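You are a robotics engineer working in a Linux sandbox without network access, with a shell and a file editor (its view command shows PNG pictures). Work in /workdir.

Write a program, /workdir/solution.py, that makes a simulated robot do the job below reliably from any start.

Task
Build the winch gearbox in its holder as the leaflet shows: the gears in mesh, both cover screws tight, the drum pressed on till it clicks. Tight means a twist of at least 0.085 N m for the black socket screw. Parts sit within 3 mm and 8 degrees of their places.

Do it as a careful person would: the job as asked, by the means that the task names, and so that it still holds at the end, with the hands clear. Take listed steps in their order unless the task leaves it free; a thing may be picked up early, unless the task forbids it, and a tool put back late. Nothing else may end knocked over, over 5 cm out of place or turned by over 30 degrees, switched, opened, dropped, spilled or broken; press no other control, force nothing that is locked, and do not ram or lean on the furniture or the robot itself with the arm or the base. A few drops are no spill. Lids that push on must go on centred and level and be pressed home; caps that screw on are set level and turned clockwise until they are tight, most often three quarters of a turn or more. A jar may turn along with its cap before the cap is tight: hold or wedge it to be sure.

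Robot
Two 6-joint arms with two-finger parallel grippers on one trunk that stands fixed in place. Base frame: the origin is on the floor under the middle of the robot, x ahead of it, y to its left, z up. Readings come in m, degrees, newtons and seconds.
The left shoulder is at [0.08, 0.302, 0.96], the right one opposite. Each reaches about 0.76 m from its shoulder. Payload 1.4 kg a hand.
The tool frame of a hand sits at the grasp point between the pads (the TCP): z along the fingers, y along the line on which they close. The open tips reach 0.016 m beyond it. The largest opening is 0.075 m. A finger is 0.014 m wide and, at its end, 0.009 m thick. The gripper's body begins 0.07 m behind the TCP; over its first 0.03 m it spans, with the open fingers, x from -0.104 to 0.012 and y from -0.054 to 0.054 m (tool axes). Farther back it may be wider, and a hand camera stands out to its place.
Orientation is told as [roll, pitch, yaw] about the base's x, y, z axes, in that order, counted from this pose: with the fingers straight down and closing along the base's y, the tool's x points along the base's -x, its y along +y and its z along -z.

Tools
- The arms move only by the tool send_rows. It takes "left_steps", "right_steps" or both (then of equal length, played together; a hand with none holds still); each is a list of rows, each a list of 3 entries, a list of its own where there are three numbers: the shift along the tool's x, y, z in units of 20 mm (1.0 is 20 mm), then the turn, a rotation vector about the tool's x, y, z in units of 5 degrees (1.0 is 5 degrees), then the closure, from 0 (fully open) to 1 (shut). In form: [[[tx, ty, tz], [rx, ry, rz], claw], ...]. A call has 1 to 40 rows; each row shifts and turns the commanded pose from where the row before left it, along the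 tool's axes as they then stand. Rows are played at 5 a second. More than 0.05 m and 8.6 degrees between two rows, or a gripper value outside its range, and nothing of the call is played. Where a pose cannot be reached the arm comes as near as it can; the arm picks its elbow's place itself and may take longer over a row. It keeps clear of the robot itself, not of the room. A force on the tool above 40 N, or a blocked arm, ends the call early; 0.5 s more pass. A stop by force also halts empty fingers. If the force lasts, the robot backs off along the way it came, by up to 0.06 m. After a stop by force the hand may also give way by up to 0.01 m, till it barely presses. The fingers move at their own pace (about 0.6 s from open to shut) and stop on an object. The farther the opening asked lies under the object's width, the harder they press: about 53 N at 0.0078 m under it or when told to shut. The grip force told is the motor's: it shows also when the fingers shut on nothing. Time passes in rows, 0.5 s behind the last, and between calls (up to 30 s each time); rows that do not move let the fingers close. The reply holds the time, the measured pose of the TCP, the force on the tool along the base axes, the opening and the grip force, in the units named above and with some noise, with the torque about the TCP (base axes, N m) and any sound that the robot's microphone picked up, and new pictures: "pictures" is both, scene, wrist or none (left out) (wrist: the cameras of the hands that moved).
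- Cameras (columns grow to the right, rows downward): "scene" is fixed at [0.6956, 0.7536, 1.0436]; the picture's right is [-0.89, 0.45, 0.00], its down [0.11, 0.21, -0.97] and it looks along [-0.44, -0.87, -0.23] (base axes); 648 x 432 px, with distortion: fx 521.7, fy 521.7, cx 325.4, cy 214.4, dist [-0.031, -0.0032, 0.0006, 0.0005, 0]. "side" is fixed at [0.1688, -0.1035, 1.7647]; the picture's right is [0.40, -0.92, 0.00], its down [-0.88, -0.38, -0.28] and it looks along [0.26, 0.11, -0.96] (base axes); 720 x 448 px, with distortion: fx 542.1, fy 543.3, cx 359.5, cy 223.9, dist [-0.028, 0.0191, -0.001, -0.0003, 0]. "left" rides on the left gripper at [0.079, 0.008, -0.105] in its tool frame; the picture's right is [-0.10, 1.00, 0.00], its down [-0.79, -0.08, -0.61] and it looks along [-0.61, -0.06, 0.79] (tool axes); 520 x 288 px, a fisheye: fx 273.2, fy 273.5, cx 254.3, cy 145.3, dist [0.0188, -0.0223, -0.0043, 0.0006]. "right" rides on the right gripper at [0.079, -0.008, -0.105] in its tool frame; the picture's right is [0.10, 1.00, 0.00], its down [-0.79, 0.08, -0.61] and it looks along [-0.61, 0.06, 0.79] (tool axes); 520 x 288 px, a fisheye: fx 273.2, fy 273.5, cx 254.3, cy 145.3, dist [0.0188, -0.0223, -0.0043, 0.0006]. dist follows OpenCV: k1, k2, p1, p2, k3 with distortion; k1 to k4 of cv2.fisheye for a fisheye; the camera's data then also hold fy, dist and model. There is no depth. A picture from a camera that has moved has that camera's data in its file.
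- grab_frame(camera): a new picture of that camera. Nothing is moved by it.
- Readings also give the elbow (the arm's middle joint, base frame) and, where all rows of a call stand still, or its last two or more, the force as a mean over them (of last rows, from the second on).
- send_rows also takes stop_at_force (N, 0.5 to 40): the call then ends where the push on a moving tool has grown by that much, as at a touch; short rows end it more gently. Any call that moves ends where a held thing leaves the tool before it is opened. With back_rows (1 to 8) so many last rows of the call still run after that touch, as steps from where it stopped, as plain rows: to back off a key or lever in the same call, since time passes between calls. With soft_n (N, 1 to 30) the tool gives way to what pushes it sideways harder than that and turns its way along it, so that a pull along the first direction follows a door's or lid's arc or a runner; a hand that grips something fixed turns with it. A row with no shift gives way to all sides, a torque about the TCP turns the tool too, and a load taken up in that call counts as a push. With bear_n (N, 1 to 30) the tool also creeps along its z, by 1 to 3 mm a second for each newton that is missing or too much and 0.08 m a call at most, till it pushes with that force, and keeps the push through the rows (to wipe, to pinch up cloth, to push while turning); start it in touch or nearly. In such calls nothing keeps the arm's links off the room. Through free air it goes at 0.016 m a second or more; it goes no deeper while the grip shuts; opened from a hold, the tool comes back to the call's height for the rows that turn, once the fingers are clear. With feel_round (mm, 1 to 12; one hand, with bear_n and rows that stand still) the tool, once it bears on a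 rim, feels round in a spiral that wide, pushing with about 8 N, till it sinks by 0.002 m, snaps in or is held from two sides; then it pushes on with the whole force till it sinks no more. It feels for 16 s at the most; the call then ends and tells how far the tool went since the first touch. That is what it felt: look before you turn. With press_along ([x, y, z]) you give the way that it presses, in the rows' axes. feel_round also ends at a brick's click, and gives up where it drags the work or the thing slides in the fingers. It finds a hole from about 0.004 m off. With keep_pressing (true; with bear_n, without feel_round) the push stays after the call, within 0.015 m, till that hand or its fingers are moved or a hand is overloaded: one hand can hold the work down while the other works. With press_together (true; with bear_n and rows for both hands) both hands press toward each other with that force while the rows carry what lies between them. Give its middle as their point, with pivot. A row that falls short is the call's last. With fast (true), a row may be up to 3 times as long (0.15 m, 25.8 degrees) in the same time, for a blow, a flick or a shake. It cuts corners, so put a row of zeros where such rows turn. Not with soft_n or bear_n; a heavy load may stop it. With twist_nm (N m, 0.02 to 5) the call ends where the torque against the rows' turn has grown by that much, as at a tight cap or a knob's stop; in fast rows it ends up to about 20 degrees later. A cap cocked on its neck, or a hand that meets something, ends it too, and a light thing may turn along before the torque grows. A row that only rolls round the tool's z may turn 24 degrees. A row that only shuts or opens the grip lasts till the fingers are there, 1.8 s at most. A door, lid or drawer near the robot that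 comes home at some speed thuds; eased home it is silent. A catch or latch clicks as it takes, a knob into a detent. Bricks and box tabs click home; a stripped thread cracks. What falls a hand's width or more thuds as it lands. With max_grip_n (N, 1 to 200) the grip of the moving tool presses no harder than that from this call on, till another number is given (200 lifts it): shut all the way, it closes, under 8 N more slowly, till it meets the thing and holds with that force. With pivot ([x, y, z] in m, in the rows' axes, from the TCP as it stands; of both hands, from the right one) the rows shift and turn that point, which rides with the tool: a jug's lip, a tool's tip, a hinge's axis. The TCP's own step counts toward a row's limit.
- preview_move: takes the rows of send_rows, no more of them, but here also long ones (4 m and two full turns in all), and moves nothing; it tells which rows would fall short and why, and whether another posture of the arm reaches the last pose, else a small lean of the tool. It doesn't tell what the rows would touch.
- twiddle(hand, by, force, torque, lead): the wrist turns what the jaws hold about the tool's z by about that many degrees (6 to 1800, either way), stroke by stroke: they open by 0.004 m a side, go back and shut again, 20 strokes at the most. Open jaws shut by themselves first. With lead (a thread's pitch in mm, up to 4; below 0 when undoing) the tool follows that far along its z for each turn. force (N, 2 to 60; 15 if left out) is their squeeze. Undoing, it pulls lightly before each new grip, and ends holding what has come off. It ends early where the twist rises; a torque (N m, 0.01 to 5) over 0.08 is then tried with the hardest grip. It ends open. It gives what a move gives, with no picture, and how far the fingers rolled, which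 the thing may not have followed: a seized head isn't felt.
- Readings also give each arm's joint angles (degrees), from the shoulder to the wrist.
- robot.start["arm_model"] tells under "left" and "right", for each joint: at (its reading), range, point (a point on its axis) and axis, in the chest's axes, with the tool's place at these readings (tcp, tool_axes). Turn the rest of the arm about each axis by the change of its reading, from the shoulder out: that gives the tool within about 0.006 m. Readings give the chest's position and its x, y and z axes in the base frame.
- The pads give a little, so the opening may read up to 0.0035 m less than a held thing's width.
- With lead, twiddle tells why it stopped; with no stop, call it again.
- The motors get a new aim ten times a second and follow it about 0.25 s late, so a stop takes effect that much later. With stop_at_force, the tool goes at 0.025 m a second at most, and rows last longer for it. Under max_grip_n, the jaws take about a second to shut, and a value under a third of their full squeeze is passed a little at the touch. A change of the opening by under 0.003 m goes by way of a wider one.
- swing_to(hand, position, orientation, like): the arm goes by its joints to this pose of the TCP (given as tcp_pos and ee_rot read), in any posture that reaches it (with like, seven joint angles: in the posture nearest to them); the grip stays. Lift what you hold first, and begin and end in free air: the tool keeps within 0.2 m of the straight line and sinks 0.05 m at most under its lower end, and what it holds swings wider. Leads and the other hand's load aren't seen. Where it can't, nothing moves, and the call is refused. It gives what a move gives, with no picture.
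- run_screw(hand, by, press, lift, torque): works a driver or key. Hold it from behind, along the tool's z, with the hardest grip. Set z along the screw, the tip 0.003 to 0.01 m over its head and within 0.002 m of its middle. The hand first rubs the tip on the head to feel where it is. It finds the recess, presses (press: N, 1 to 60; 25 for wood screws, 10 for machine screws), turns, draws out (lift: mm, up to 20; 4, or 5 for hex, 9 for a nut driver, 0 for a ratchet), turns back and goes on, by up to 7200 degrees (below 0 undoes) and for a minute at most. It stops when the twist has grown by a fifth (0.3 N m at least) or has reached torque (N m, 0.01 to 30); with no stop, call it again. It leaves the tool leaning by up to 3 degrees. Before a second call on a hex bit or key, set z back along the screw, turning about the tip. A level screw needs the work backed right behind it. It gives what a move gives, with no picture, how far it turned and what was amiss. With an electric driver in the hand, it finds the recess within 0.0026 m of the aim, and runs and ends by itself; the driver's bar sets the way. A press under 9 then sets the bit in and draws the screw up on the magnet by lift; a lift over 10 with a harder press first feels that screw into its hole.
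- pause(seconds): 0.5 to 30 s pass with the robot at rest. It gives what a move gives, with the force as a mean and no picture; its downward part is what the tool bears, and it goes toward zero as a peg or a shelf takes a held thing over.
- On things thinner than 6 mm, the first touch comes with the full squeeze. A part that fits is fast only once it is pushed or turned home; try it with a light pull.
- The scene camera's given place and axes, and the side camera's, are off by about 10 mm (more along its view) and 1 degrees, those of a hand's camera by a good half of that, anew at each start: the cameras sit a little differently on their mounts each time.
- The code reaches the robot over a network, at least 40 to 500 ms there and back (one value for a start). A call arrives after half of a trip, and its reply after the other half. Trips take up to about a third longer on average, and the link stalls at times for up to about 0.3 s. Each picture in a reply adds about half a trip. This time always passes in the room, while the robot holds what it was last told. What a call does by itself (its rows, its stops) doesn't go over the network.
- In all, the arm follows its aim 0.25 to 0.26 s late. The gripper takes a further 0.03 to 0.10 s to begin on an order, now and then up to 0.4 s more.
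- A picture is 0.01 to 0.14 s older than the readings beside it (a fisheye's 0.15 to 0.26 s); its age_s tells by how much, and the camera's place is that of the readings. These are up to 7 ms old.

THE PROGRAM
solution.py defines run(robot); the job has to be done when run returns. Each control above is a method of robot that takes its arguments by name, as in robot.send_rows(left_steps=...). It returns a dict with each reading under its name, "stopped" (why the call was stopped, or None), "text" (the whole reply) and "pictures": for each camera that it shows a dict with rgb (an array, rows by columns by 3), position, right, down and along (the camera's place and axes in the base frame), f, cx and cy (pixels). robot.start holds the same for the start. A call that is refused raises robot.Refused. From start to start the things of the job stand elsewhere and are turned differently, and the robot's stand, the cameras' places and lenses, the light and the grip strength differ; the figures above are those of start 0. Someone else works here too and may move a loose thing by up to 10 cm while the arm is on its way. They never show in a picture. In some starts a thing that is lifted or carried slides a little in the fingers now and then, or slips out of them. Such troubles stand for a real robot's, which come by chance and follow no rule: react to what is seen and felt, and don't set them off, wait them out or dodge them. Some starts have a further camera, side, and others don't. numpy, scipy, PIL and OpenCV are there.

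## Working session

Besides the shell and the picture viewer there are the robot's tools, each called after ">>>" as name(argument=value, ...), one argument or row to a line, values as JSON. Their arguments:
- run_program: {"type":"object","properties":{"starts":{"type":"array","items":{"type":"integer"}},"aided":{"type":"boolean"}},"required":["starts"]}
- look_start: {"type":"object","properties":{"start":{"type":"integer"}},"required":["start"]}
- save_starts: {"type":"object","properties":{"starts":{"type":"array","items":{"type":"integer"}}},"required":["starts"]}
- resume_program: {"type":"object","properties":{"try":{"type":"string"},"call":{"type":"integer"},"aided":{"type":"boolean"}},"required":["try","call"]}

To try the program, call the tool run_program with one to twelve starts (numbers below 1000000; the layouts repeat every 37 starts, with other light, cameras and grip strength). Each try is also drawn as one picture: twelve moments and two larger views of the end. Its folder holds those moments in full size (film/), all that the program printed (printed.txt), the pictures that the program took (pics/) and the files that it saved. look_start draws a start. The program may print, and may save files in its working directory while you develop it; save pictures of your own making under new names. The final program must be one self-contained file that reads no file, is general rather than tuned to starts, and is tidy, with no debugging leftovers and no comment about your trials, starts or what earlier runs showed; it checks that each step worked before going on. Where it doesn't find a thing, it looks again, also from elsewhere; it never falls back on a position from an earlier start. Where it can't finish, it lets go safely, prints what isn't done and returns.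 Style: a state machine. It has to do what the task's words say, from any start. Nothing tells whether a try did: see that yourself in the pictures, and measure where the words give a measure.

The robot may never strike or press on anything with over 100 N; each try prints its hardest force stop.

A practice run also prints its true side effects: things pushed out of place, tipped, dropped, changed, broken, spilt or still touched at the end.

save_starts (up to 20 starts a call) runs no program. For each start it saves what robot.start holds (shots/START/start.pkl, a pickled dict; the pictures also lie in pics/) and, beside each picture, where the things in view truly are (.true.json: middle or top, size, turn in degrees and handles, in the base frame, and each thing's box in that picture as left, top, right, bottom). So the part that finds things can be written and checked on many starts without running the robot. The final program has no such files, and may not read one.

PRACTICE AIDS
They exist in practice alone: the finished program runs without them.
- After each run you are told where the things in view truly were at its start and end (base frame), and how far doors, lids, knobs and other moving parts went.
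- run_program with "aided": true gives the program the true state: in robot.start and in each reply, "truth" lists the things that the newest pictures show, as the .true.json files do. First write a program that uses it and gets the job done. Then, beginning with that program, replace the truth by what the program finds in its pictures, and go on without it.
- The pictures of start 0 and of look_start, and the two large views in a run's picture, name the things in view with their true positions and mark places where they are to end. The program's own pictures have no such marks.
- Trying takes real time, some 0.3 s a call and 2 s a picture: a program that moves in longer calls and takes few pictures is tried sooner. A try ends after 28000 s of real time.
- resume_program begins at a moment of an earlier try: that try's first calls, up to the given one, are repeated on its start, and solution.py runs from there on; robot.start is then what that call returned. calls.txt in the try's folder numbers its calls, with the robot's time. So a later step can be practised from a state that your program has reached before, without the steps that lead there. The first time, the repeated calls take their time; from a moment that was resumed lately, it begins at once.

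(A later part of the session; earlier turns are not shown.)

```bash
cd /workdir && cat dev/ds.py dev/replay.py dev/t_find.py dev/t_det.py; cat /tmp/s179.py; ls -la v/ds_043* ; ls runs/043_start179 runs/043_start172 | head -40; grep -E "==|found|case " runs/043_start179/log.txt | cut -c1-330 | tail -50
```

```text
from lib import *
NAMES={'bush':'bush','short shaft':'short steel','long shaft':'long steel','spacer':'spacer','orange gear':'orange','pinion':'pinion','blue gear':'blue','cover':'gearbox cover','screw':'socket screw','drum':'drum','case':'gearbox case'}
def load(*runs):
    out=[]
    for run in runs:
        D=pickle.load(open(f'/workdir/v/ds_{run}.pkl','rb')); S=[]
        for d in D['shots']:
            s=Shot.__new__(Shot); s.__dict__=dict(d); s.rgb=d['rgb'].astype(np.float32); s.hidden=np.unpackbits(d['hidden']).reshape(288,520)>0; s.mat_colour=np.array([62.,104,92]); s.run=run
            for k in ('pose','tool','thing','held','case'): setattr(s,k,d[k] and Pose(*d[k]))
            s.step=d['step'] and Step(*(('fit',)+tuple(d['step']))[-5:]); S.append(s)
        c0=[np.array(t['centre'])-s.case.p for s in S for t in s.truth or [] if 'gearbox case' in t['name'] and s.case]
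        shift=at(np.mean(c0[:12],0),0)
        for s in S: s.shift=shift
        out+=S
    return out
def true_of(s,kind,near):
    c=[t for t in s.truth or [] if NAMES[kind] in t['name']]
    if not c: return None
    t=min(c,key=lambda t:norm(np.array(t['centre'])-s.shift-near))
    return np.array(t['centre'])-s.shift-UP*(SHAPES[kind].height/2), t['tilt']
def mm(v): return np.round(np.asarray(v)*1e3,1)
def load_bench(name):
    D=pickle.load(open(f'/workdir/v/bench_{name}.pkl','rb')); B=Bench(); Q=lambda p: p and Pose(*p)
    B.loose,B.fitted=([Thing(k,Q(p)) for k,p in D[n]] for n in ('loose','fitted'))
    B.case,B.block,B.rest=Q(D['case']),Q(D['block']),Q(D['rest']); B.ground,B.mat,B.bare=D['ground'],D['mat'],D['bare']; B.table=grown(grown(B.bare,25),-25)&(B.ground==0)
    class F: start=D['start']
    A=[]
    for h,m,t in D['arms']:
        a=Arm(F,h); a.mount=Q(m); a.correction.terms=t; A.append(a)
    S=[]
    for d in D['shots']:
        s=Shot.__new__(Shot); s.__dict__=dict(d); s.rgb=d['rgb'].astype(np.float32); s.hidden=np.unpackbits(d['hidden']).reshape(288,520)>0
        s.pose,s.tool=Q(d['pose']),Q(d['tool']); S.append(s)
    return B,A,S
import sys,os,pickle,numpy as np
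run=sys.argv[1]; d=f'/workdir/runs/{run}'
import glob; LOG=[]
for name in sorted(glob.glob(d+'/log*.pkl')):
    f=open(name,'rb')
    while True:
        try: LOG.append(pickle.load(f))
        except EOFError: break
os.makedirs('/tmp/rp_'+run,exist_ok=True); os.chdir('/tmp/rp_'+run)
G={'__name__':'sol'}; exec(compile(open(d+'/solution.py').read(),'sol','exec'),G)
class R:
    class Refused(Exception): pass
    start=LOG[0][2]; i=0
    def __getattr__(s,n):
        def f(**k):
            if len(sys.argv)>2 and s.i>=int(sys.argv[2]): raise KeyboardInterrupt
            s.i+=1; assert LOG[s.i][0]==n,(s.i,n); return LOG[s.i][2]
        return f
G['previews']=lambda r:None
r=R(); out=[]; look=G['Arm'].look; P=lambda p: p and (p.p.copy(),p.R.copy())
def lk(self,picture=None):
    s=look(self,picture); J=G['JOB']; who=[sys._getframe(i).f_code.co_name for i in (1,2,3)]
    if picture is None:
        pl=J.plan; s.n=r.i
        out.append(dict(n=r.i,who=who,hand=self.hand,rgb=s.rgb.astype(np.uint8),focal=s.focal,centre=s.centre,dist=s.dist,pose=P(s.pose),tool=P(s.tool),hidden=np.packbits(s.hidden),located=s.located,width=self.width,
            truth=LOG[r.i][2].get('truth'),kind=J.thing and J.thing.kind,thing=J.thing and P(J.thing.pose),held=P(J.held),case=P(J.bench.case),step=pl and pl.step and tuple(pl.step),level=sys._getframe(1).f_locals.get('level')))
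    return s
fa=G['Bench'].find_again; finds=[]
def fa2(self,shots,lost,seat=None):
    T=lambda ts:[(t.kind,P(t.pose)) for t in ts if t is not lost]
    finds.append(dict(n=r.i,ns=[getattr(s,"n",0) for s in shots],seat=P(seat),count=len(shots),kind=lost.kind,was=P(lost.pose),loose=T(self.loose),fitted=T(self.fitted),case=P(self.case),block=P(self.block),rest=P(self.rest),ground=self.ground,mat=self.mat,bare=self.bare))
    return fa(self,shots,lost,seat)
G['Bench'].find_again=fa2
G['Arm'].look=lk; G['show']=lambda *a,**k:None
try: G['run'](r)
except KeyboardInterrupt: pass
pickle.dump(dict(shots=out,finds=finds,truth0=LOG[0][2].get('truth')),open(f'/workdir/v/ds_{run}.pkl','wb')); print(run,len(out),r.i,len(LOG))
# t_find.py RUN[:n,n] : re-runs find_again on the recorded searches
import sys,time,os; sys.path.insert(0,'/workdir/dev')
from ds import *
import lib
ims=[]
if os.environ.get('V'):
    _es=edge_share
    def es(views,t):
        e=_es(views,t); print('    ',mm(t.middle),round(t.pose.yaw),round(t.lean),len(views),round(match(views,t),2),round(e,2)); return e
    lib.edge_share=es
for a in sys.argv[1:]:
    run,_,ns=a.partition(':'); S=load(run); D=pickle.load(open(f'/workdir/v/ds_{run}.pkl','rb')); Q=lambda p: p and Pose(*p)
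    for f in D['finds']:
        if ns and str(f['n']) not in ns.split(','): continue
        B=Bench(); B.loose,B.fitted=([Thing(k,Q(p)) for k,p in f[n]] for n in ('loose','fitted'))
        B.case,B.block,B.rest=Q(f['case']),Q(f['block']),Q(f['rest']); B.ground,B.mat,B.bare=f['ground'],f['mat'],f['bare']; B.table=grown(grown(B.bare,25),-25)&(B.ground==0)
        V=[s for s in S if s.n in f['ns']] if 'ns' in f else [s for s in S if s.n<=f['n']][-f['count']:]
        th=Thing(f['kind'],Q(f['was'])); st=V[-1].step; seat=Q(f['seat']) if 'seat' in f else st and norm((B.seat_of(st).p-th.pose.p)[:2])<.02 and B.seat_of(st) or None
        t0=time.time(); ok=B.find_again(V,th,seat)
        T=[(norm(np.array(t['centre'])-V[0].shift-th.middle),t) for v in V for t in v.truth or [] if NAMES[th.kind] in t['name']]; T=T and min(T,key=lambda t:t[0])
        print(run,f['n'],len(V),th.kind,ok,'seat'*bool(seat),mm(th.middle),round(th.pose.yaw),round(th.lean),'| true',T and (mm(np.array(T[1]['centre'])-V[0].shift),T[1]['yaw'],T[1]['tilt']),f'{time.time()-t0:.1f}s')
        for v in V:
            c=v.project(th.middle); ims.append(overlay(v,[(th.pose@th.shape.outline(th.pose.inv()@v.pose.p)[0][::2],(255,255,0))],3,(c[0]-45,c[1]-45,c[0]+45,c[1]+45)))
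sv('/workdir/v/a.png',tile(ims,6))
exec(open('/workdir/dev/det.py').read())
ims=[];cr=[]
for run in [r for r in RUNS if '25' not in r]:
    S,T=anchored(run); [setattr(s,"hidden",s.hidden|trunk_mask(s)) for s in S]; t0=time.time(); B=Bench(); B.case=find_case(S); B.read(S,WANT)
    tt=lambda k:[t for t in T if k in t['name']]
    o=f'{run[9:]} {time.time()-t0:.0f}s'
    for n,p in (('parts block',B.block),('gearbox cover',B.rest)):
        for t in tt(n)[:1]: o+=f' {n[-5:]} {np.round((p.p-t["centre"])[:2]*1e3,1)} {wrap(p.yaw-t["yaw"]-90):.1f}' if p else f' NO {n}'
    for th in B.loose:
        d,t=min(((norm((th.middle-t['centre'])[:2]),t) for t in T if 'centre' in t),key=lambda x:x[0])
        if th.kind!='cover' and (KINDS.get(t['name'])!=th.kind or d>.006 or not th.upright):
            o+=f' | {th.kind} {th.lean:.0f} is {t["name"][-12:]} {d*1e3:.0f}'
            s=nearest_views(S,th.middle[None])[0]; c=s.project(th.middle); cr.append(overlay(s,[(th.pose@th.shape.outline(th.pose.inv()@s.pose.p)[0][::3],(255,255,0))],zoom=3,box=(c[0]-25,c[1]-25,c[0]+25,c[1]+25)))
    for k in set(WANT):
        if len(B.of_kind(k))<WANT.count(k): o+=' MISSING '+k
    print(o)
    h=B.relief().layers[1][::-2,::-2]; ims.append(np.dstack([np.clip(h.astype(float)**.5*16,0,255)]*3).astype(np.uint8)+np.uint8(B.mat[::-1,::-1,None]*(h[...,None]==0)*[0,60,0]))
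sv('/tmp/a.png',cv2.resize(tile([i[:400] for i in ims],4),None,fx=.55,fy=.55,interpolation=cv2.INTER_AREA)); cr and sv('/tmp/b.png',tile(cr,8))
import sys,time; sys.path.insert(0,'/workdir/dev')
from ds import *
import lib
S=load('043_start179'); ims=[]
WANT=[s.kind for s in LEAFLET if s.work=='fit']
for lo,hi in ((0,35),(157,185)):
    V=[s for s in S if lo<=s.n<=hi][-14:]
    for P in ((.455,.279),(.615,.011),(.432,.041)):
        near=[v for v in V if v.shows(v.project(at(P,.746)))]; near.sort(key=lambda v:norm(v.pose.p-at(P,.746)))
        for k in ('spacer','screw'):
            g=climb(near[:3],Thing(k,Pose(at(P,TABLE))),False)
            print(P,k,len(near),[round(norm(v.pose.p-at(P,.746)),2) for v in near[:3]],mm(g.pose.p),'match',round(match(near,g),2),round(match(near[:3],g),2),'edge',round(edge_share(V,g),2))
        for v in (near[:3]+[near[0]]*3)[:3]:
            c=v.project(at(P,.746)); ims.append(overlay(v,[],4,(c[0]-22,c[1]-22,c[0]+22,c[1]+22)))
sv('/workdir/v/a.png',tile(ims,9))
-rw-r--r-- 1 agent agent 19803854 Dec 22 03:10 v/ds_043_start179.pkl
runs/043_start172:
calls.txt
film
film.png
log.pkl
log.txt
log00180.pkl
log00404.pkl
my_0039_0.png
my_0041_1.png
my_0054_2.png
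my_0064_3.png
my_0066_4.png
my_0081_5.png
my_0084_6.png
my_0086_7.png
my_0097_8.png
my_0113_9.png
my_0132_10.png
my_0149_11.png
my_0153_12.png
my_0153_13.png
my_0170_14.png
my_0170_15.png
my_0188_16.png
my_0188_17.png
my_0204_18.png
my_0204_19.png
my_0207_20.png
my_0209_21.png
my_0222_22.png
my_0222_23.png
my_0237_24.png
my_0237_25.png
my_0240_26.png
my_0242_27.png
my_0257_28.png
my_0260_29.png
my_0262_30.png
my_0276_31.png
 136  302.8       see_case [380.5   0.2 740. ] d [ 0.  -0.   0.1  0.  -0.   0. ] share 0.69  
 136  302.8 == choose long shaft
 136  302.8 == approach long shaft
 139  308.8 == grip long shaft
 144  315.4 == carry long shaft
 146  320.6       see_case [380.5   0.1 740. ] d [-0.  -0.  -0.1  0.  -0.1  0. ] share 0.74  
 146  320.6 == thread long shaft
 153  335.5 == seat long shaft
 154  336.8 == inspect long shaft
 156  340.0       see_case [380.6   0.2 740. ] d [-0.  -0.   0.1  0.1  0.   0. ] share 0.68  
 156  340.0 == choose spacer
 156  340.0 !! TROUBLE no way was found to take the spacer
 156  340.0 == recover spacer
 156  340.0 == survey spacer
 185  442.1    case [380.6   0.2 740. ] -0.01 block [538.6 132.6 740. ] cover [ 580 -126  750] blue gear [ 484 -105  740] drum [262 100 740] orange gear [467 -31 740] pinion [441 157 740] screw [432  41 740] screw [455 281 740] spacer [620   6 740]
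 185  442.1 == choose spacer
 185  442.1 == approach spacer
 188  465.4 == recover spacer
 189  467.0 == search spacer
 201  505.8    found spacer [425.1  23.7 761.5] 30 90 ([0.455, 0.279, 0.744], 0, 124.0) examine
 201  505.8 == examine spacer
 206  530.6    found spacer [624.4  10.  745.5] 91 90 ([0.455, 0.279, 0.744], 0, 124.0) choose
 206  530.6 == choose spacer
 206  530.6 !! TROUBLE no way was found to take the spacer
 206  530.6 == recover spacer
 206  530.6 == survey spacer
 235  620.9    case [380.6   0.2 740. ] -0.01 block [538.6 132.4 740. ] cover [ 580 -126  750] blue gear [ 484 -107  740] drum [262 100 740] orange gear [469 -30 740] pinion [441 156 740] screw [432  41 740] screw [454 280 740] spacer [495 347 740]
 235  620.9 == choose spacer
 235  620.9 !! TROUBLE no way was found to take the spacer
 235  620.9 == recover spacer
 235  620.9 == survey spacer
 264  722.2    case [380.6   0.2 740. ] -0.01 block [538.9 132.1 740. ] cover [ 580 -126  750] drum [262 100 740] blue gear [ 485 -105  740] orange gear [469 -30 740] pinion [441 157 740] screw [432  41 740] screw [455 281 740] spacer [495 347 740]
 264  722.2 == choose spacer
 264  722.2 !! TROUBLE no way was found to take the spacer
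 264  722.2 == recover spacer
 264  722.2 == survey spacer
 293  821.0    case [380.6   0.2 740. ] -0.01 block [538.5 132.5 740. ] cover [ 579 -126  750] blue gear [ 484 -107  740] drum [262 100 740] orange gear [469 -29 740] pinion [441 157 740] screw [432  41 740] screw [452 276 740] spacer [495 347 740]
 293  821.0 == choose spacer
 293  821.0 !! TROUBLE no way was found to take the spacer
 293  821.0 == recover spacer
 293  821.0 == survey spacer
 322  918.0    case [380.6   0.2 740. ] -0.01 block [538.7 132.5 740. ] cover [ 580 -126  750] drum [262 100 740] blue gear [ 484 -107  740] orange gear [468 -30 740] pinion [441 159 740] screw [432  41 740] screw [455 281 740] spacer [495 347 740]
 322  918.0 == choose spacer
 322  918.0 !! TROUBLE no way was found to take the spacer
 322  918.0 == recover spacer
 322  918.0 == survey spacer
 351 1011.9    case [380.6   0.2 740. ] -0.01 block [538.7 132.4 740. ] cover [ 580 -126  750] drum [262 100 740] blue gear [ 484 -106  740] orange gear [468 -30 740] pinion [441 157 740] screw [432  41 740] screw [452 275 740] spacer~ [614  19 745]
 351 1011.9 == choose spacer
 351 1011.9 == examine spacer
 355 1032.2 == finish spacer
```

```bash
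cd /workdir && cat dev/bench_at.py dev/det.py; cat dev/lib.py | head -40; ls -la v/bench_* | head -30; ls runs | awk -F_ '{print $1}' | uniq -c | tail -15; ls runs/04[0-3]*/log.pkl | wc -l; df -h /workdir | tail -1
```

```text
# bench_at.py RUN CALL : replays the run to the first state that begins at/after CALL, pickles the bench and arms
import sys,os,pickle,glob,numpy as np
def replay_to(run,call):
    d=f'/workdir/runs/{run}'; LOG=[]
    for name in sorted(glob.glob(d+'/log*.pkl')):
        f=open(name,'rb')
        while True:
            try: LOG.append(pickle.load(f))
            except EOFError: break
    os.makedirs('/tmp/rp_'+run,exist_ok=True); os.chdir('/tmp/rp_'+run)
    G={'__name__':'sol'}; exec(compile(open(d+'/solution.py').read(),'sol','exec'),G)
    class Stop(BaseException): pass
    class R:
        class Refused(Exception): pass
        start=LOG[0][2]; i=0
        def __getattr__(s,n):
            def f(**k):
                s.i+=1; assert LOG[s.i][0]==n,(s.i,n); return LOG[s.i][2]
            return f
    G['previews']=lambda r:None; G['show']=lambda *a,**k:None
    r=R(); ch=G['Job'].choose; SH=[]
    rd=G['Bench'].read
    def read(self,shots,wanted): SH[:]=shots; return rd(self,shots,wanted)
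    G['Bench'].read=read
    def choose(self):
        if r.i>=call: raise Stop
        return ch(self)
    choose.__name__='choose'; G['Job'].choose=choose
    try: G['run'](r)
    except Stop: pass
    return G,SH,LOG
if __name__=='__main__':
    run,call=sys.argv[1],int(sys.argv[2]); G,SH,LOG=replay_to(run,call); J=G['JOB']; B=J.bench; P=lambda p: p and (p.p.copy(),p.R.copy())
    T=lambda ts:[(t.kind,P(t.pose)) for t in ts]
    pickle.dump(dict(loose=T(B.loose),fitted=T(B.fitted),case=P(B.case),block=P(B.block),rest=P(B.rest),ground=B.ground,mat=B.mat,bare=B.bare,
      arms=[(a.hand,P(a.mount),a.correction.terms) for a in J.arms],start=LOG[0][2],
      shots=[dict(rgb=s.rgb.astype(np.uint8),focal=s.focal,centre=s.centre,dist=s.dist,pose=P(s.pose),tool=P(s.tool),hidden=np.packbits(s.hidden),located=s.located,mat_colour=getattr(s,'mat_colour',None)) for s in SH]),open(f'/workdir/v/bench_{run}_{call}.pkl','wb'))
exec(open('/workdir/dev/survey.py').read())
import time
WANT=['bush']*3+['short shaft']*2+['long shaft','spacer','orange gear','pinion','blue gear','cover','screw','screw','drum']
def anchored(run):
    import os
    f=f'/workdir/v/a{run}.pkl'
    if not os.path.exists(f):
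        r,pics,T=survey_log(run); out=[]; c=np.array([t['centre'] for t in T if 'case' in t['name']][0])
        for h in HANDS:
            a=Arm(r,h); a.mount=camera_on_tool(pics[h],a.nominal,a.width)
            for p in pics[h]: a.look(p)
            S=[a.look(p) for p in pics[h]]; case=find_case(S) or Pose(c-[.01,0,0]); d=at(np.round((c-case.p)/.01)*.01,0); d[1]*=abs(d[1])<.025; print(run,h,(c-case.p)[:2]*1e3,case.yaw)
            for s in S: s.pose=s.pose.shifted(d); s.tool=s.tool.shifted(d); s.hand=h; s.__dict__.pop('labels',None)
            out+=S
        pickle.dump(([{**s.__dict__,'rgb':s.rgb.astype(np.uint8)} for s in out],T),open(f,'wb'))
    D,T=pickle.load(open(f,'rb')); out=[]
    for d in D:
        s=Shot.__new__(Shot); s.__dict__=d; s.rgb=s.rgb.astype(np.float32); out.append(s)
    return out,T
import glob,pickle,sys
_src=''.join(open(f).read() for f in sorted(glob.glob('/workdir/src/*.py')))
exec(compile(_src,'src','exec'))
np.set_printoptions(precision=4,suppress=True,linewidth=200)
def sv(f,im): cv2.imwrite(f,np.clip(im,0,255).astype(np.uint8)[...,::-1] if im.ndim==3 else im)
class Fake: pass
def replay(*fs):
    """shots of experiment logs"""
    arms=None; out=[]
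    for f in fs:
        L=pickle.load(open(f,'rb'))
        if arms is None:
            r=Fake(); r.start=L[0][2]; arms={h:Arm(r,h) for h in HANDS}
            for h in HANDS:
                pics=[];w=.075
                for n,k,o in L:
                    w=o.get(h+'_gripper_width',w)
                    if h in o.get('pictures',{}) and w>.074: pics.append(o['pictures'][h])
                arms[h].mount=camera_on_tool(pics[:4],arms[h].nominal,.0751)
        for i,(n,k,o) in enumerate(L):
            for h in HANDS:
                if h+'_tcp_pos' in o: arms[h].reply=o
                if h in o.get('pictures',{}):
                    a=arms[h]; pr=a.correction.true(camera_pose(o['pictures'][h])@a.nominal.inv())
                    s=a.look(o['pictures'][h]); s.hand=h; s.err=s.tool.minus(pr); s.name=f'{f[5:8]}:{i}'; out.append(s)
    return arms,out
def overlay(s,pts=(),zoom=2,box=None,gain=1.0):
    im=np.clip((s.rgb/255)**(0.75)*255*gain,0,255)
    if box is None: box=(0,0,520,288)
    x0,y0,x1,y1=[int(v) for v in box]
    im=cv2.warpAffine(im,np.array([[zoom,0,-x0*zoom],[0,zoom,-y0*zoom]],float),(int((x1-x0)*zoom),int((y1-y0)*zoom)),flags=cv2.INTER_CUBIC)
    im=np.ascontiguousarray(np.clip(im,0,255).astype(np.uint8))
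    for P,col in pts:
        P=np.asarray(P); uv=s.project(P) if P.shape[-1]==3 else P
        for q in (uv.reshape(-1,2)-[x0,y0])*zoom: cv2.circle(im,(int(round(q[0])),int(round(q[1]))),1,col,-1)
    return im
def tile(ims,cols):
    h=max(i.shape[0] for i in ims);w=max(i.shape[1] for i in ims)
    ims=[np.pad(i,((0,h-i.shape[0]),(0,w-i.shape[1]),(0,0))) for i in ims]; ims+=[ims[0]*0]*(-len(ims)%cols)
    return np.vstack([np.hstack(ims[i:i+cols]) for i in range(0,len(ims),cols)])
-rw-r--r-- 1 agent agent 10056051 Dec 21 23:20 v/bench_038_start27_35.pkl
-rw-r--r-- 1 agent agent 10055732 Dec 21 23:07 v/bench_038_start65_89.pkl
-rw-r--r-- 1 agent agent 10055906 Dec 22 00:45 v/bench_039_start65_35.pkl
-rw-r--r-- 1 agent agent 10055905 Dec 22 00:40 v/bench_039_start72_452.pkl
-rw-r--r-- 1 agent agent 10056102 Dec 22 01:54 v/bench_041_start12_277.pkl
      2 029
      2 030
      2 031
      2 032
      4 033
      4 034
      4 035
      4 036
      4 037
      8 038
      8 039
      4 040
      8 041
      4 042
     12 043
28
/dev/vda        252G   13G   69G  16% /
```

```bash
cd /workdir && cat src/c_arm.py src/a_geom.py src/e_relief.py
```

```text
# --------------------------------------------------------------------------
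# The arms
# --------------------------------------------------------------------------

UPPER_ARM, FOREARM, WRIST_LINK = 0.264, 0.2522, 0.074
WRIST_IN_TOOL = np.array([-0.044, 0.0, -0.1663])
ELBOW_CRANK = 13.76
PLAY = 0.009                                # radians: more than the play of the first joint
# The robot keeps these balls on its hand (tool frame, and radius) clear of its trunk's front top edge (x and z).
HAND_BALLS = np.array([[x, y * side, z, radius] for side in (-1, 1) for x, y, z, radius in (
    (-1, 26, 2, 26), (-31, 34, 1, 13), (-3, 36, -35, 26), (74, 0, -142, 46), (-80, 35, -80, 40))]) * MM
BEAM_CORNER = np.array([0.148, 0.850])
PORCH = 0.255                               # from this x on, the hand can turn clear of the trunk
SQUARES = np.array([[i, j, 0] for i in range(-2, 3) for j in range(-2, 3)]) * GRID


def arm_base(hand):
    return np.array([0.06, 0.3 * SIDE[hand], 0.96])


def posture(hand, pose):
    """Points on the six joint axes, those axes, and how far the pose is within reach.

    The last is a length: the least of what is left of the arm's stretch, of the room before
    the trunk and of the joints' ranges, with a degree counted as two millimetres.
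    """
    base, wrist, fingers = arm_base(hand), pose @ WRIST_IN_TOOL, pose.R[:, 2]
    out = unit(at(wrist - base, 0))
    pitch = np.array([-out[1], out[0], 0.0])
    link = unit(fingers - pitch * (fingers @ pitch))
    shoulder, knuckle = base + 0.02 * out, wrist - WRIST_LINK * link
    span = norm(knuckle - shoulder)
    reach = np.clip(span, 0.05, UPPER_ARM + FOREARM - 1e-5)
    upper = (np.arctan2((knuckle - shoulder) @ out, knuckle[2] - shoulder[2])
             - np.arccos((UPPER_ARM ** 2 + reach ** 2 - FOREARM ** 2) / (2 * UPPER_ARM * reach)))
    bend = np.arccos((reach ** 2 - UPPER_ARM ** 2 - FOREARM ** 2) / (2 * UPPER_ARM * FOREARM))
    elbow = shoulder + UPPER_ARM * (np.sin(upper) * out + np.cos(upper) * UP)
    swivel = cross(pitch, link)
    elbow_angle = np.degrees(bend) + ELBOW_CRANK
    wrist_angle = wrap(np.degrees(np.arctan2(link @ out, link[2]) - upper) - elbow_angle)
    roll_angle = np.degrees(np.arccos(np.clip(swivel @ pose.R[:, 0], -1, 1)))
    across = -SIDE[hand] * np.degrees(np.arctan2(out[1], out[0]))
    beam = norm(np.maximum((pose @ HAND_BALLS[:, :3])[:, ::2] - BEAM_CORNER, 0)) - HAND_BALLS[:, 3]
    spare = min(UPPER_ARM + FOREARM - span, beam.min(),
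                2 * MM * min(170 - elbow_angle, 87 - abs(wrist_angle), 118 - roll_angle, 66 - across))
    return (np.array([base, shoulder, elbow, knuckle, wrist, wrist]),
            np.array([UP, pitch, pitch, pitch, swivel, fingers]), spare)


class Correction:
    """Maps the pose that an arm reads to its true pose over the mat; learnt from pictures.

    Its terms are six joint offsets, the sag of four joints under their load, and a small
    turn and shift of the tool and a shift of the base.
    """
    MEAN = np.r_[np.zeros(6), np.radians([0.02, 0.15, 0.5, 0.4]), np.zeros(9)]
    SIGMA = np.r_[np.radians([0.5, 0.5, 0.8, 1.6, 1.5, 1.5, 0.03, 0.12, 0.2, 0.3, 0.35, 0.35, 0.35]),
                  np.array([1.5, 1.5, 1.5, 20, 20, 2]) * MM]
    MASSES = np.array([1.0, 1.0, 0.45, 0.4, 0.7])
    SCATTER = np.diag(np.square(np.r_[np.radians([0.28] * 3), [1.0 * MM] * 3]))

    def __init__(self, hand):
        self.hand = hand
        self.terms = self.MEAN.copy()
        self.covariance = np.diag(self.SIGMA ** 2)
        self.looks = []             # the latest readings, each with the pose that was seen at it
        self.rests = []             # and with what the terms leave unexplained of that

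    def model(self, read):
        """The true pose by the terms alone, and how it changes with them."""
        points, axes, _ = posture(self.hand, read)
        centres = np.array([(points[1] + points[2]) / 2, (points[2] + points[3]) / 2,
                            0.3 * points[3] + 0.7 * points[4], points[4], read @ np.array([-0.04, 0, -0.1])])
        moments = (cross(UP, axes[1:5, None]) * (centres - points[1:5, None])).sum(2)
        loads = -9.81 * np.triu(moments) @ self.MASSES
        angles = self.terms[:6] + np.r_[0, self.terms[6:10] * loads, 0]
        pose = read @ Pose(self.terms[13:16], turn(self.terms[10:13]))
        for point, axis, angle in zip(points[::-1], axes[::-1], angles[::-1]):
            R = turn(axis * angle)
            pose = Pose(point - R @ point, R) @ pose
        joints = np.r_[axes.T, cross(axes, pose.p - points).T]
        tool = np.kron(np.eye(2), pose.R)
        return pose.shifted(self.terms[16:]), np.c_[joints, joints[:, 1:5] * loads, tool, np.eye(6)[:, 3:]]

    def true(self, read):
        rest = np.zeros(6)
        for where, miss in self.rests:
            away = norm(read.p - where.p) + angle_between(read.R, where.R) * 2 * MM
            rest += (miss - rest) * np.exp(-(away / 0.06) ** 2)
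        return self.model(read)[0].nudged(rest)

    def read(self, true, rounds=4):
        """The reading at which the tool truly has this pose."""
        pose = true
        for _ in range(rounds):
            pose = pose.nudged(true.minus(self.true(pose)))
        return pose

    def doubt(self, read):
        J = self.model(read)[1]
        return J @ self.covariance @ J.T + self.SCATTER

    def learn(self, read, seen, covariance):
        """Takes in a pose that is known but for whole squares of the grid; None if it can't be."""
        pose, J = self.model(read)
        spread = J @ self.covariance @ J.T + self.SCATTER + covariance
        expected = self.true(read)
        misses = np.array([seen.shifted(shift).minus(expected) for shift in SQUARES])
        surprises = (misses * np.linalg.solve(spread, misses.T).T).sum(1)
        if surprises.min() > 70:
            return None
        seen = seen.shifted(SQUARES[surprises.argmin()])
        miss = seen.minus(pose)
        gain = self.covariance @ J.T @ np.linalg.inv(spread * max(1, miss @ np.linalg.solve(spread, miss) / 15))
        self.terms = self.terms + gain @ miss
        self.covariance = self.covariance - gain @ J @ self.covariance
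        self.looks = self.looks[-2:] + [(read, seen)]
        self.rests = [(where, pose.minus(self.model(where)[0])) for where, pose in self.looks]
        return seen

    def shift_base(self, shift):
        self.terms[16:] += shift
        self.looks = []


class Arm:
    """One arm with its gripper and camera. All poses given to it and by it are true poses."""

    def __init__(self, robot, hand):
        self.robot, self.hand = robot, hand
        self.correction = Correction(hand)
        self.reply = robot.start
        self.aim = self.reading()
        self.claw = 0.0
        self.nominal = self.reading().inv() @ camera_pose(robot.start['pictures'][hand])
        self.mount = None
        self.barred = []            # poses that have proved to be of no use
        self.clicked = False        # whether a catch has been heard since this was last cleared

    def value(self, name):
        return self.reply[f'{self.hand}_{name}']

    def reading(self):
        about_x, about_y, about_z = (turn(v) for v in np.diag(np.radians(self.value('ee_rot'))))
        return Pose(self.value('tcp_pos'), about_z @ about_y @ about_x @ FINGERS_DOWN)

    @property
    def pose(self):
        return self.correction.true(self.reading())

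    @property
    def width(self):
        return self.value('gripper_width')

    @property
    def force(self):
        return np.array(self.reply.get(f'{self.hand}_mean force', self.value('wrist_force')))

    def spare(self, pose, rise=0.0):
        """How far a pose is within reach, and the one so much above it."""
        read = self.correction.read(pose, 1)
        return min(posture(self.hand, read.shifted(UP * z))[2] for z in {0.0, rise})

    def beside(self, pose):
        """A pose from which the way to this one takes up the first joint's play, always to the same side."""
        return pose.shifted(cross(pose.p - arm_base(self.hand), UP) * PLAY)

    def rows(self, start, goal, step, swing=8.0):
        """Rows that lead straight from one commanded pose to another."""
        local = start.inv() @ goal
        twist = rotvec(local.R)
        count = int(np.ceil(max(norm(local.p) / step, np.degrees(norm(twist)) / swing, 1e-6)))
        return [[(turn(-twist * k / count) @ local.p / count / 0.02).tolist(),
                 (np.degrees(twist) / count / 5).tolist(), self.claw] for k in range(count)]

    def still(self, count):
        return [[[0, 0, 0], [0, 0, 0], self.claw]] * count

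    def send(self, rows, aim, **options):
        """Plays rows, and tells why they were stopped. aim is where they leave the command."""
        for k in range(0, len(rows), 40):
            self.reply = self.robot.send_rows(**{f'{self.hand}_steps': rows[k:k + 40]}, **options)
            self.clicked |= any(sound in str(self.reply.get('heard')) for sound in ('snap', 'click'))
            if self.reply['stopped'] or 'out of reach' in self.reply['text']:
                aim = self.reading()
                break
        self.aim = aim
        if 'left the tool' in (self.reply['stopped'] or ''):
            raise Trouble('the part has slipped out of the fingers')
        return self.reply['stopped']

    def path(self, poses, step, swing=8.0):
        """Rows through these poses, and the commanded pose at their end."""
        rows, aim = [], self.aim
        for pose in poses:
            goal = self.correction.read(pose)
            rows += self.rows(aim, goal, step, swing)
            aim = goal
        return rows, aim

    def can_pass(self, poses):
        """Whether the robot says that its own body does not keep the arm from the last of these poses.

        Close to the trunk, the whole way has to be free.
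        """
        rows, _ = self.path(poses[::-(1 + len(poses) // 40)][::-1], 1.0, 180)
        text = self.robot.preview_move(**{f'{self.hand}_steps': rows})['text']
        if poses[-1].p[0] < PORCH:
            return 'fall short' not in text
        return "robot's body" not in text or f'{len(rows)} (row' not in text

    def move(self, *poses, step=0.03, learn=0.0, opening=None, **options):
        """Goes through the poses on straight lines, with the fingers set first; why it was stopped, if it was.

        The joints' friction leaves the hand off its command. What it leaves after a way down
        repeats itself, and the share learn of it is taken out of the ways that follow.
        """
        if opening is not None:
            self.claw = 1 - opening / OPENING
        rows, aim = self.path(poses, step)
        stopped = self.send(self.still(2 * (opening is not None)) + rows, aim, **options)
        now = self.reading()
        self.aim = self.aim.toward(now, 0.8 if norm(self.aim.p - now.p) > 4.5 * MM else learn)
        return stopped

    def touch(self, depth, force):
        """Goes slowly straight down, by depth at the most; whether the hand met something."""
        start = self.aim
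        goal = self.shifted_aim(-UP * depth)
        stopped = self.send(self.rows(start, goal, 1.5 * MM), goal, stop_at_force=force)
        if stopped:
            now = self.reading()
            self.aim = start.toward(goal, (start.p[2] - now.p[2]) / (start.p[2] - goal.p[2])).toward(now, 0.3)
        return bool(stopped)

    def shifted_aim(self, way):
        now = self.reading()
        return self.aim.nudged(self.correction.read(self.correction.true(now).shifted(way)).minus(now))

    def shift(self, way, step=2 * MM, settle=0, **options):
        """Goes on by this way from where the command stands."""
        aim = self.shifted_aim(way)
        return self.send(self.rows(self.aim, aim, step) + self.still(settle), aim, **options)

    def twist(self, angle, torque):
        """Turns the tool slowly about its own z, by angle at the most; whether it met this torque."""
        count = int(np.ceil(angle / 2))
        rows = [[[0, 0, 0], [0, 0, angle / count / 5], self.claw]] * count
        return 'torque' in (self.send(rows, self.aim @ Pose([0, 0, 0], spin(angle)), twist_nm=torque) or '')

    def wiggle(self, point, yaws, sink=0.0, **options):
        """Turns through these angles about the upright line through a point, sinking at the start."""
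        now = self.reading()
        true = self.correction.true(now)
        rows, aim = [], self.aim
        for count, yaw in enumerate(yaws, 1):
            pose = Pose(point + spin(yaw) @ (true.p - point) - UP * sink * min(1, count / 3), spin(yaw) @ true.R)
            goal = self.aim.nudged(self.correction.read(pose).minus(now))
            rows += self.rows(aim, goal, 0.01)
            aim = goal
        return self.send(rows, aim, **options)

    def set_opening(self, width, **options):
        self.claw = float(np.clip(1 - width / OPENING, 0, 1))
        return self.send(self.still(2), self.aim, **options)

    def snap(self):
        """A picture with the pose that the arm reads. Pictures are late, so the arm rests for a row first."""
        self.send(self.still(1), self.aim, pictures='wrist')
        return dict(self.reply['pictures'][self.hand], read=self.reading())

    def look(self, picture=None):
        """A picture with the camera's true pose. What it tells is learnt by the correction."""
        picture = picture or self.snap()
        read = picture['read']
        tool = self.correction.true(read)
        shot = Shot(picture, tool @ self.mount)
        shot.hidden = gripper_mask(shot, tool, self.width) | trunk_mask(shot)
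        lever = np.eye(6)
        lever[3:, :3] = cross(np.eye(3), shot.pose.p - tool.p).T
        doubt = lever @ self.correction.doubt(read) @ lever.T
        found = locate_on_grid(shot, 2.5 * np.sqrt(np.diag(doubt)))
        back = np.linalg.inv(lever)
        seen = found and self.correction.learn(read, found[0] @ self.mount.inv(), back @ found[1] @ back.T)
        shot.located = seen is not None
        shot.tool = seen or tool
        shot.pose = shot.tool @ self.mount
        return shot


"""Builds the winch gearbox in its holder, in the order of the leaflet.

The hand cameras find their own place from the grid of the cutting mat, and
that corrects the arms' readings. Each part is found by its colour, measured
by its edges, carried on a path that is checked against a model of the table
top, put in by sight and touch, and looked at again before the next step.
Lengths are in metres, angles in degrees unless a name says otherwise.
"""
import collections
import copy
import functools
import itertools

import cv2
import numpy as np

MM = 0.001
TABLE = 0.740                       # height of the table top
MAT = TABLE + 0.5 * MM              # height of the cutting mat's face
GRID = 0.020                        # pitch of the lines on the mat
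UP = np.array([0.0, 0.0, 1.0])
FINGERS_DOWN = np.diag([-1.0, 1.0, -1.0])
NEXT, LAST = np.array([1, 2, 0]), np.array([2, 0, 1])
HANDS = ('left', 'right')
SIDE = {'left': 1.0, 'right': -1.0}


class Trouble(Exception):
    """A step did not go as it should; the text says what was seen or felt."""


# --------------------------------------------------------------------------
# Poses
# --------------------------------------------------------------------------

def norm(v):
    return np.sqrt(np.square(v).sum(-1))


def unit(v):
    return v / (norm(v)[..., None] + 1e-12)


def cross(a, b):
    return a.take(NEXT, -1) * b.take(LAST, -1) - a.take(LAST, -1) * b.take(NEXT, -1)


def turn(rotvec):
    return cv2.Rodrigues(np.asarray(rotvec, float))[0]


def rotvec(R):
    return cv2.Rodrigues(R)[0].ravel()


def angle_between(A, B):
    return np.degrees(np.arccos(np.clip((np.trace(A.T @ B) - 1) / 2, -1, 1)))


def wrap(angle, period=360.0):
    return (angle + period / 2) % period - period / 2


def spin(yaw):
    return turn(UP * np.radians(yaw))


def attitude(yaw, tilt, roll=0.0):
    """Tool axes: the fingers lean by tilt toward the heading yaw, and by roll to its left."""
    return spin(yaw) @ turn([np.radians(roll), 0, 0]) @ turn([0, -np.radians(tilt), 0]) @ FINGERS_DOWN


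def at(xy, z):
    return np.array([xy[0], xy[1], z], float)


class Pose:
    """A frame: its origin p, and its axes as the columns of R."""

    def __init__(self, p, R=None):
        self.p = np.array(p, float)
        self.R = np.eye(3) if R is None else np.array(R, float)

    def __matmul__(self, other):
        if isinstance(other, Pose):
            return Pose(self.p + self.R @ other.p, self.R @ other.R)
        return np.asarray(other) @ self.R.T + self.p

    def inv(self):
        return Pose(-self.R.T @ self.p, self.R.T)

    def shifted(self, shift):
        return Pose(self.p + shift, self.R)

    def nudged(self, step):
        """Turned about its origin by step[:3] (radians) and shifted by step[3:]."""
        return Pose(self.p + step[3:], turn(step[:3]) @ self.R)

    def minus(self, other):
        return np.concatenate([rotvec(self.R @ other.R.T), self.p - other.p])

    def toward(self, other, share):
        return self.nudged(other.minus(self) * share)

    @property
    def yaw(self):
        """Heading of a tool frame, told by its closing axis."""
        return np.degrees(np.arctan2(-self.R[0, 1], self.R[1, 1]))

    @property
    def tilt(self):
        return np.degrees(np.arctan2(-self.R[2, 0], -self.R[2, 2]))

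    @property
    def roll(self):
        return np.degrees(np.arcsin(self.R[2, 1]))


# --------------------------------------------------------------------------
# Room for the gripper
# --------------------------------------------------------------------------

# What each finger touches with: boxes of (lower end, upper end, front, thickness), tool frame.
FINGER_BOXES = np.array([[15.8, 4.3, -6.5, 9.3], [4.3, -11.2, -33, 10.3], [-11.2, -13.4, -33, 16],
                         [-13.4, -33, -54, 18.3], [-33, -47, -83, 24], [-47, -70, -104, 27]]) * MM
HEEL = np.array([7.5, 0, 15.8]) * MM        # the fingertips' corner toward the camera
TOE = np.array([-6.5, 0, 15.8]) * MM        # and the one away from it
BODY_BOXES = np.array([[[-104, -54, -100], [12, 54, -70]], [[-80, -36, -200], [-8, 36, -100]],
                       [[0, -14, -135], [80, 14, -112]], [[68, -24, -142], [95, 24, -100]],
                       [[95, -24, -142], [110, 24, -112]]]) * MM


def box_skin(low, high, step):
    """Points on the faces of a box."""
    counts = np.ceil((np.array(high) - low) / step).astype(int) + 1
    index = np.indices(counts).reshape(3, -1).T
    index = index[((index == 0) | (index == counts - 1)).any(1)]
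    return low + index * (np.array(high) - low) / (counts - 1)


@functools.lru_cache(maxsize=None)
def gripper_skin(width):
    """Points on the gripper at this opening."""
    half = width / 2
    finger = [box_skin([front, half, top], [HEEL[0], half + thick, end], 4 * MM if end > -0.02 else 7 * MM)
              for end, top, front, thick in FINGER_BOXES]
    finger = np.concatenate(finger)
    return np.concatenate([finger, finger * [1, -1, 1]] + [box_skin(*b, 9 * MM) for b in BODY_BOXES])


@functools.lru_cache(maxsize=None)
def headroom(width):
    """The room that each point of gripper_skin is to keep under it."""
    return np.interp(-gripper_skin(width)[:, 2], np.array([-5, -4, 30, 70]) * MM, np.array([0, 1.5, 3, 8]) * MM)


def tips_at(point, R):
    """The tool's pose with the fingertips' lowest corner level with point, and their pads over it."""
    tilt = Pose(point, R).tilt
    corner, ahead = (HEEL, 1) if tilt > -1 else (TOE, -1)
    return Pose(point + cross(UP, R[:, 1]) * ahead * np.interp(abs(tilt), (0, 20, 45), (6.5, 4, 0.5)) * MM - R @ corner, R)


class Relief:
    """The height of everything on the table, in cells of a millimetre."""
    CORNER, SIZE = np.array([0.0, -0.55]), (900, 1150)
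    MARGINS = (1, 2, 3, 5, 8, 12)

    def __init__(self, ground, solids):
        """ground is a coarser map of heights in millimetres; solids are sets of points."""
        heights = cv2.resize(ground, self.SIZE[::-1], interpolation=cv2.INTER_NEAREST)
        layer = np.zeros_like(heights)
        for points in sorted(solids, key=lambda points: points[:, 2].max()):
            cells = np.rint((points[:, :2] - self.CORNER)[:, ::-1] / MM * 8).astype(np.int32)
            cv2.fillConvexPoly(layer, cv2.convexHull(cells), round((points[:, 2].max() - TABLE) / MM), shift=3)
        self.layers = {m: cv2.dilate(np.maximum(heights, layer), disc(m)) for m in self.MARGINS}
        self.caution = 1.0          # the share of the gripper's headroom that is kept

    def daring(self):
        relief = copy.copy(self)
        relief.caution = 0.15
        return relief

    def under(self, points, margin):
        cells = np.rint((points[..., :2] - self.CORNER) / MM).astype(int)
        rows, columns = (np.clip(cells[..., k], 0, self.SIZE[k] - 1) for k in (0, 1))
        return TABLE + self.layers[margin][rows, columns] * MM

    def room(self, pose, *widths):
        """Millimetres that the gripper has to its sides at this pose, at each opening; 0 if none."""
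        points = pose @ np.concatenate([gripper_skin(w) for w in widths])
        points[:, 2] -= self.caution * np.concatenate([headroom(w) for w in widths])
        room = 0
        for margin in self.MARGINS:
            if (points[:, 2] < self.under(points, margin)).any():
                break
            room = margin
        return room

    def lift(self, points):
        """How far the points have to rise to pass over everything."""
        return (self.under(points, self.MARGINS[-1]) - points[..., 2]).max()

    def seen(self, eye, points):
        """To which of the points the eye has a clear line."""
        way = np.arange(6, 135, 3)[:, None, None] * MM
        lines = points + unit(eye - points) * way
        return (lines[..., 2] > self.under(lines, 1) - MM).all(0)
```

```bash
cd /workdir && grep -E "found (spacer|screw)" runs/03[6-9]*/log.txt runs/04*/log.txt | cut -c6-150; ls v/ds_0[34]*
```

```text
036_start23/log.txt: 263  618.8    found screw [528.1 195.7 744.8] 1 75 ([0.528, 0.196, 0.744], 76, -85.0) choose
036_start27/log.txt: 338  940.3    found screw [248.  -37.5 744.8] 173 75 ([0.258, -0.037, 0.744], 76, -84.0) choose
036_start27/log.txt: 375 1072.8    found screw [248.  -37.6 744.8] 175 75 ([0.258, -0.037, 0.744], 76, -84.0) choose
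036_start27/log.txt: 412 1203.3    found screw [247.8 -37.6 744.8] 173 75 ([0.258, -0.037, 0.744], 76, -84.0) choose
036_start27/log.txt: 449 1336.1    found screw [248.2 -37.6 744.8] 173 75 ([0.258, -0.037, 0.744], 76, -84.0) choose
038_start25/log.txt: 160  450.0    found screw [568.5 -28.6 748. ] 0 0 ([0.568, -0.029, 0.748], 0, -70.0) choose
038_start25/log.txt: 167  474.8    found screw [376.5 250.3 748. ] 0 0 ([0.376, 0.25, 0.748], 0, -22.0) choose
038_start25/log.txt: 173  495.1    found screw [416.4 413.4 748. ] 0 0 ([0.376, 0.25, 0.748], 0, -22.0) choose
038_start25/log.txt: 180  525.2    found screw [568.5 -28.7 748. ] 0 0 ([0.568, -0.029, 0.748], 0, -70.0) choose
038_start25/log.txt: 187  550.2    found screw [376.3 250.3 748. ] 0 0 ([0.376, 0.25, 0.748], 0, -22.0) choose
038_start27/log.txt: 314  846.8    found screw [300.9 -40.8 792.8] -27 75 ([0.304, -0.038, 0.796], 0, -53.0) choose
038_start27/log.txt: 331  907.9    found screw [439.3  -2.6 744.8] -61 75 ([0.449, -0.003, 0.744], 75, 165.0) choose
038_start27/log.txt: 346  954.9    found screw [438.4  93.3 748. ] 0 0 ([0.448, 0.093, 0.748], 0, 90.0) choose
038_start27/log.txt: 362 1003.3    found screw [406.3  20.6 744.8] 74 75 ([0.415, 0.019, 0.744], 75, -63.0) examine
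038_start27/log.txt: 367 1024.7    found screw [405.2  19.2 744.8] 69 75 ([0.415, 0.019, 0.744], 75, -63.0) choose
038_start27/log.txt: 382 1076.6    found screw [440.3  -4.2 744.8] 120 75 ([0.45, -0.004, 0.744], 75, -107.0) choose
038_start27/log.txt: 396 1117.4    found screw [427.3  -2.9 744.8] 46 75 ([0.437, -0.003, 0.744], 75, 179.0) choose
038_start27/log.txt: 411 1163.5    found screw [436.1 -10.2 744.8] 117 75 ([0.446, -0.01, 0.744], 75, -16.0) choose
038_start27/log.txt: 425 1203.2    found screw [427.5 -11.7 744.8] 46 75 ([0.438, -0.011, 0.744], 75, -88.0) choose
038_start27/log.txt: 440 1249.7    found screw [441.8 -12.  744.8] 125 75 ([0.452, -0.012, 0.744], 76, -133.0) choose
038_start27/log.txt: 454 1288.3    found screw [427.2 -10.7 744.8] 45 75 ([0.437, -0.011, 0.744], 76, 148.0) choose
038_start27/log.txt: 469 1334.3    found screw [443.3 -11.2 744.8] 127 75 ([0.453, -0.011, 0.744], 76, -147.0) choose
038_start27/log.txt: 483 1375.8    found screw [426.1 -11.4 744.8] 47 75 ([0.436, -0.011, 0.744], 76, 132.0) choose
038_start27/log.txt: 498 1422.0    found screw [443.1 -12.7 744.8] 120 75 ([0.453, -0.013, 0.744], 75, 167.0) choose
038_start27/log.txt: 512 1461.7    found screw [427.1 -10.1 744.8] 46 75 ([0.437, -0.01, 0.744], 75, 93.0) choose
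038_start27/log.txt: 527 1508.2    found screw [444.  -10.9 744.8] 133 75 ([0.454, -0.011, 0.744], 76, 48.0) choose
038_start27/log.txt: 541 1549.2    found screw [427.   -9.6 744.8] 47 75 ([0.437, -0.01, 0.744], 76, -39.0) choose
038_start27/log.txt: 556 1594.1    found screw [432.  -16.8 744.8] 110 75 ([0.442, -0.017, 0.744], 75, 156.0) choose
038_start27/log.txt: 570 1634.2    found screw [427.5  -9.7 744.8] 44 75 ([0.437, -0.01, 0.744], 75, 91.0) choose
038_start27/log.txt: 585 1680.2    found screw [439.7 -14.1 744.8] 115 75 ([0.45, -0.014, 0.744], 75, 163.0) choose
039_start22/log.txt: 405  991.4    found screw [466.8 328.  748. ] 0 0 ([0.456, 0.336, 0.748], 0, -138.0) examine
039_start22/log.txt: 409 1003.7    found screw [465.9 326.2 748. ] 0 0 ([0.456, 0.336, 0.748], 0, -138.0) choose
039_start22/log.txt: 429 1049.2    found screw [489.7  46.3 748. ] 0 0 ([0.48, 0.056, 0.748], 0, -35.0) choose
039_start38/log.txt: 336  718.7    found screw [578.9  88.2 748. ] 0 0 ([0.579, 0.088, 0.748], 0, -12.0) choose
039_start38/log.txt: 351  755.9    found screw [578.8  87.6 748. ] 0 0 ([0.577, 0.078, 0.744], 76, -17.0) survey
039_start38/log.txt: 390  865.2    found screw [682.3 -99.9 781.3] 36 60 ([0.577, 0.078, 0.744], 76, -17.0) examine
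039_start38/log.txt: 394  879.3    found screw [ 680.2 -101.4  783.8] 48 75 ([0.577, 0.078, 0.744], 76, -17.0) choose
039_start38/log.txt: 434 1000.2    found screw [684.3 -99.8 779. ] 28 56 ([0.577, 0.078, 0.744], 76, -17.0) examine
039_start38/log.txt: 438 1016.6    found screw [ 677.3 -103.4  786.8] 37 75 ([0.577, 0.078, 0.744], 76, -17.0) choose
039_start38/log.txt: 451 1051.5    found screw [ 678.1 -103.9  786.2] 39 62 ([0.577, 0.078, 0.744], 76, -17.0) examine
039_start38/log.txt: 455 1064.9    found screw [ 682.2 -102.4  783.6] 37 67 ([0.577, 0.078, 0.744], 76, -17.0) choose
039_start38/log.txt: 489 1160.5    found screw [ 681.8 -102.6  784.7] 32 61 ([0.577, 0.078, 0.744], 76, -17.0) choose
041_start14/log.txt: 185  447.1    found spacer [324.4  16.3 745.5] 77 90 ([0.324, 0.026, 0.745], 90, 73.0) examine
041_start14/log.txt: 189  461.6    found spacer [324.2  16.3 745.5] -3 90 ([0.324, 0.026, 0.745], 90, 73.0) choose
041_start14/log.txt: 206  514.5    found spacer [443.4 -18.4 744.5] 0 0 ([0.443, -0.008, 0.744], 0, -108.0) choose
041_start19/log.txt: 197  522.8    found screw [610.4 194.4 748. ] -180 180 ([0.356, 0.144, 0.748], 0, 20.0) choose
041_start19/log.txt: 203  540.3    found screw [356.  144.1 748. ] 0 0 ([0.356, 0.144, 0.748], 0, 20.0) choose
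041_start19/log.txt: 210  565.0    found screw [ 471.2 -111.   748. ] 0 0 ([0.471, -0.111, 0.748], 0, 64.0) choose
041_start26/log.txt: 167  382.2    found spacer [382.6 -22.3 744.5] 0 0 ([0.38, -0.025, 0.807], 37, 61.0) feel
041_start29/log.txt: 154  384.6    found screw [274.1 -90.  748. ] 0 0 ([0.264, -0.09, 0.748], 0, -109.0) choose
041_start6/log.txt: 190  494.2    found spacer [ 339.8 -121.5  744.5] 0 0 ([0.333, -0.141, 0.76], 0, -103.0) feel
041_start6/log.txt: 210  553.4    found spacer [ 343.7 -140.7  760.5] 0 0 ([0.333, -0.141, 0.76], 0, -103.0) examine
043_start149/log.txt: 312  640.8    found screw [578.7  88.3 748. ] 0 0 ([0.579, 0.088, 0.748], 0, -12.0) choose
043_start172/log.txt: 153  326.3    found spacer [567.4 165.6 745.5] 70 90 ([0.569, 0.275, 0.744], 0, -60.0) choose
043_start172/log.txt: 170  373.2    found spacer [526.1 249.1 745.5] 58 90 ([0.569, 0.275, 0.744], 0, -60.0) choose
043_start172/log.txt: 184  411.4    found spacer [524.9 245.8 745.5] 25 90 ([0.569, 0.275, 0.744], 0, -60.0) examine
043_start172/log.txt: 188  424.4    found spacer [523.5 244.6 745.5] 25 90 ([0.569, 0.275, 0.744], 0, -60.0) choose
043_start172/log.txt: 204  463.2    found spacer [543.5 240.7 744.5] -90 0 ([0.569, 0.275, 0.744], 0, -60.0) choose
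043_start172/log.txt: 218  496.7    found spacer [542.5 240.8 745.5] 120 90 ([0.569, 0.275, 0.744], 0, -60.0) examine
043_start172/log.txt: 222  510.4    found spacer [543.6 241.2 745.5] 132 90 ([0.569, 0.275, 0.744], 0, -60.0) choose
043_start172/log.txt: 237  554.6    found spacer [567.8 283.9 744.5] 0 0 ([0.577, 0.293, 0.744], 0, -59.0) choose
043_start172/log.txt: 357  775.9    found screw [563.6 224.8 744.8] -8 75 ([0.574, 0.235, 0.744], 76, 97.0) choose
043_start179/log.txt: 201  505.8    found spacer [425.1  23.7 761.5] 30 90 ([0.455, 0.279, 0.744], 0, 124.0) examine
043_start179/log.txt: 206  530.6    found spacer [624.4  10.  745.5] 91 90 ([0.455, 0.279, 0.744], 0, 124.0) choose
043_start180/log.txt: 150  354.8    found spacer [595.2  88.2 744.5] 0 0 ([0.605, 0.078, 0.744], 0, -93.0) choose
043_start184/log.txt: 314  657.7    found screw [ 512.8 -235.9  744.8] -105 75 ([0.513, -0.246, 0.744], 75, 27.0) examine
043_start184/log.txt: 318  673.0    found screw [ 512.4 -236.2  744.8] -107 75 ([0.513, -0.246, 0.744], 75, 27.0) choose
043_start184/log.txt: 333  725.6    found screw [ 549.5 -240.4  744.8] -164 75 ([0.55, -0.25, 0.744], 75, 60.0) choose
043_start184/log.txt: 348  769.6    found screw [ 551.5 -253.8  744.8] 92 75 ([0.551, -0.263, 0.744], 75, -42.0) choose
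043_start184/log.txt: 364  810.2    found screw [ 560.1 -274.9  748. ] 0 0 ([0.56, -0.285, 0.748], 0, -75.0) choose
v/ds_030_start2.pkl
v/ds_030_start29.pkl
v/ds_031_start2.pkl
v/ds_032_start1.pkl
v/ds_033_start41.pkl
v/ds_033_start42.pkl
v/ds_033_start46.pkl
v/ds_033_start50.pkl
v/ds_034_start83.pkl
v/ds_035_start76.pkl
v/ds_035_start77.pkl
v/ds_035_start81.pkl
v/ds_035_start84.pkl
v/ds_036_start16.pkl
v/ds_036_start23.pkl
v/ds_036_start27.pkl
v/ds_036_start8.pkl
v/ds_038_start25.pkl
v/ds_038_start27.pkl
v/ds_038_start38.pkl
v/ds_038_start54.pkl
v/ds_038_start58.pkl
v/ds_038_start72.pkl
v/ds_039_start38.pkl
v/ds_039_start65.pkl
v/ds_041_start14.pkl
v/ds_041_start20.pkl
v/ds_041_start24.pkl
v/ds_041_start26.pkl
v/ds_041_start29.pkl
v/ds_041_start6.pkl
v/ds_042_start30.pkl
v/ds_042_start31.pkl
v/ds_042_start36.pkl
v/ds_043_start179.pkl
```

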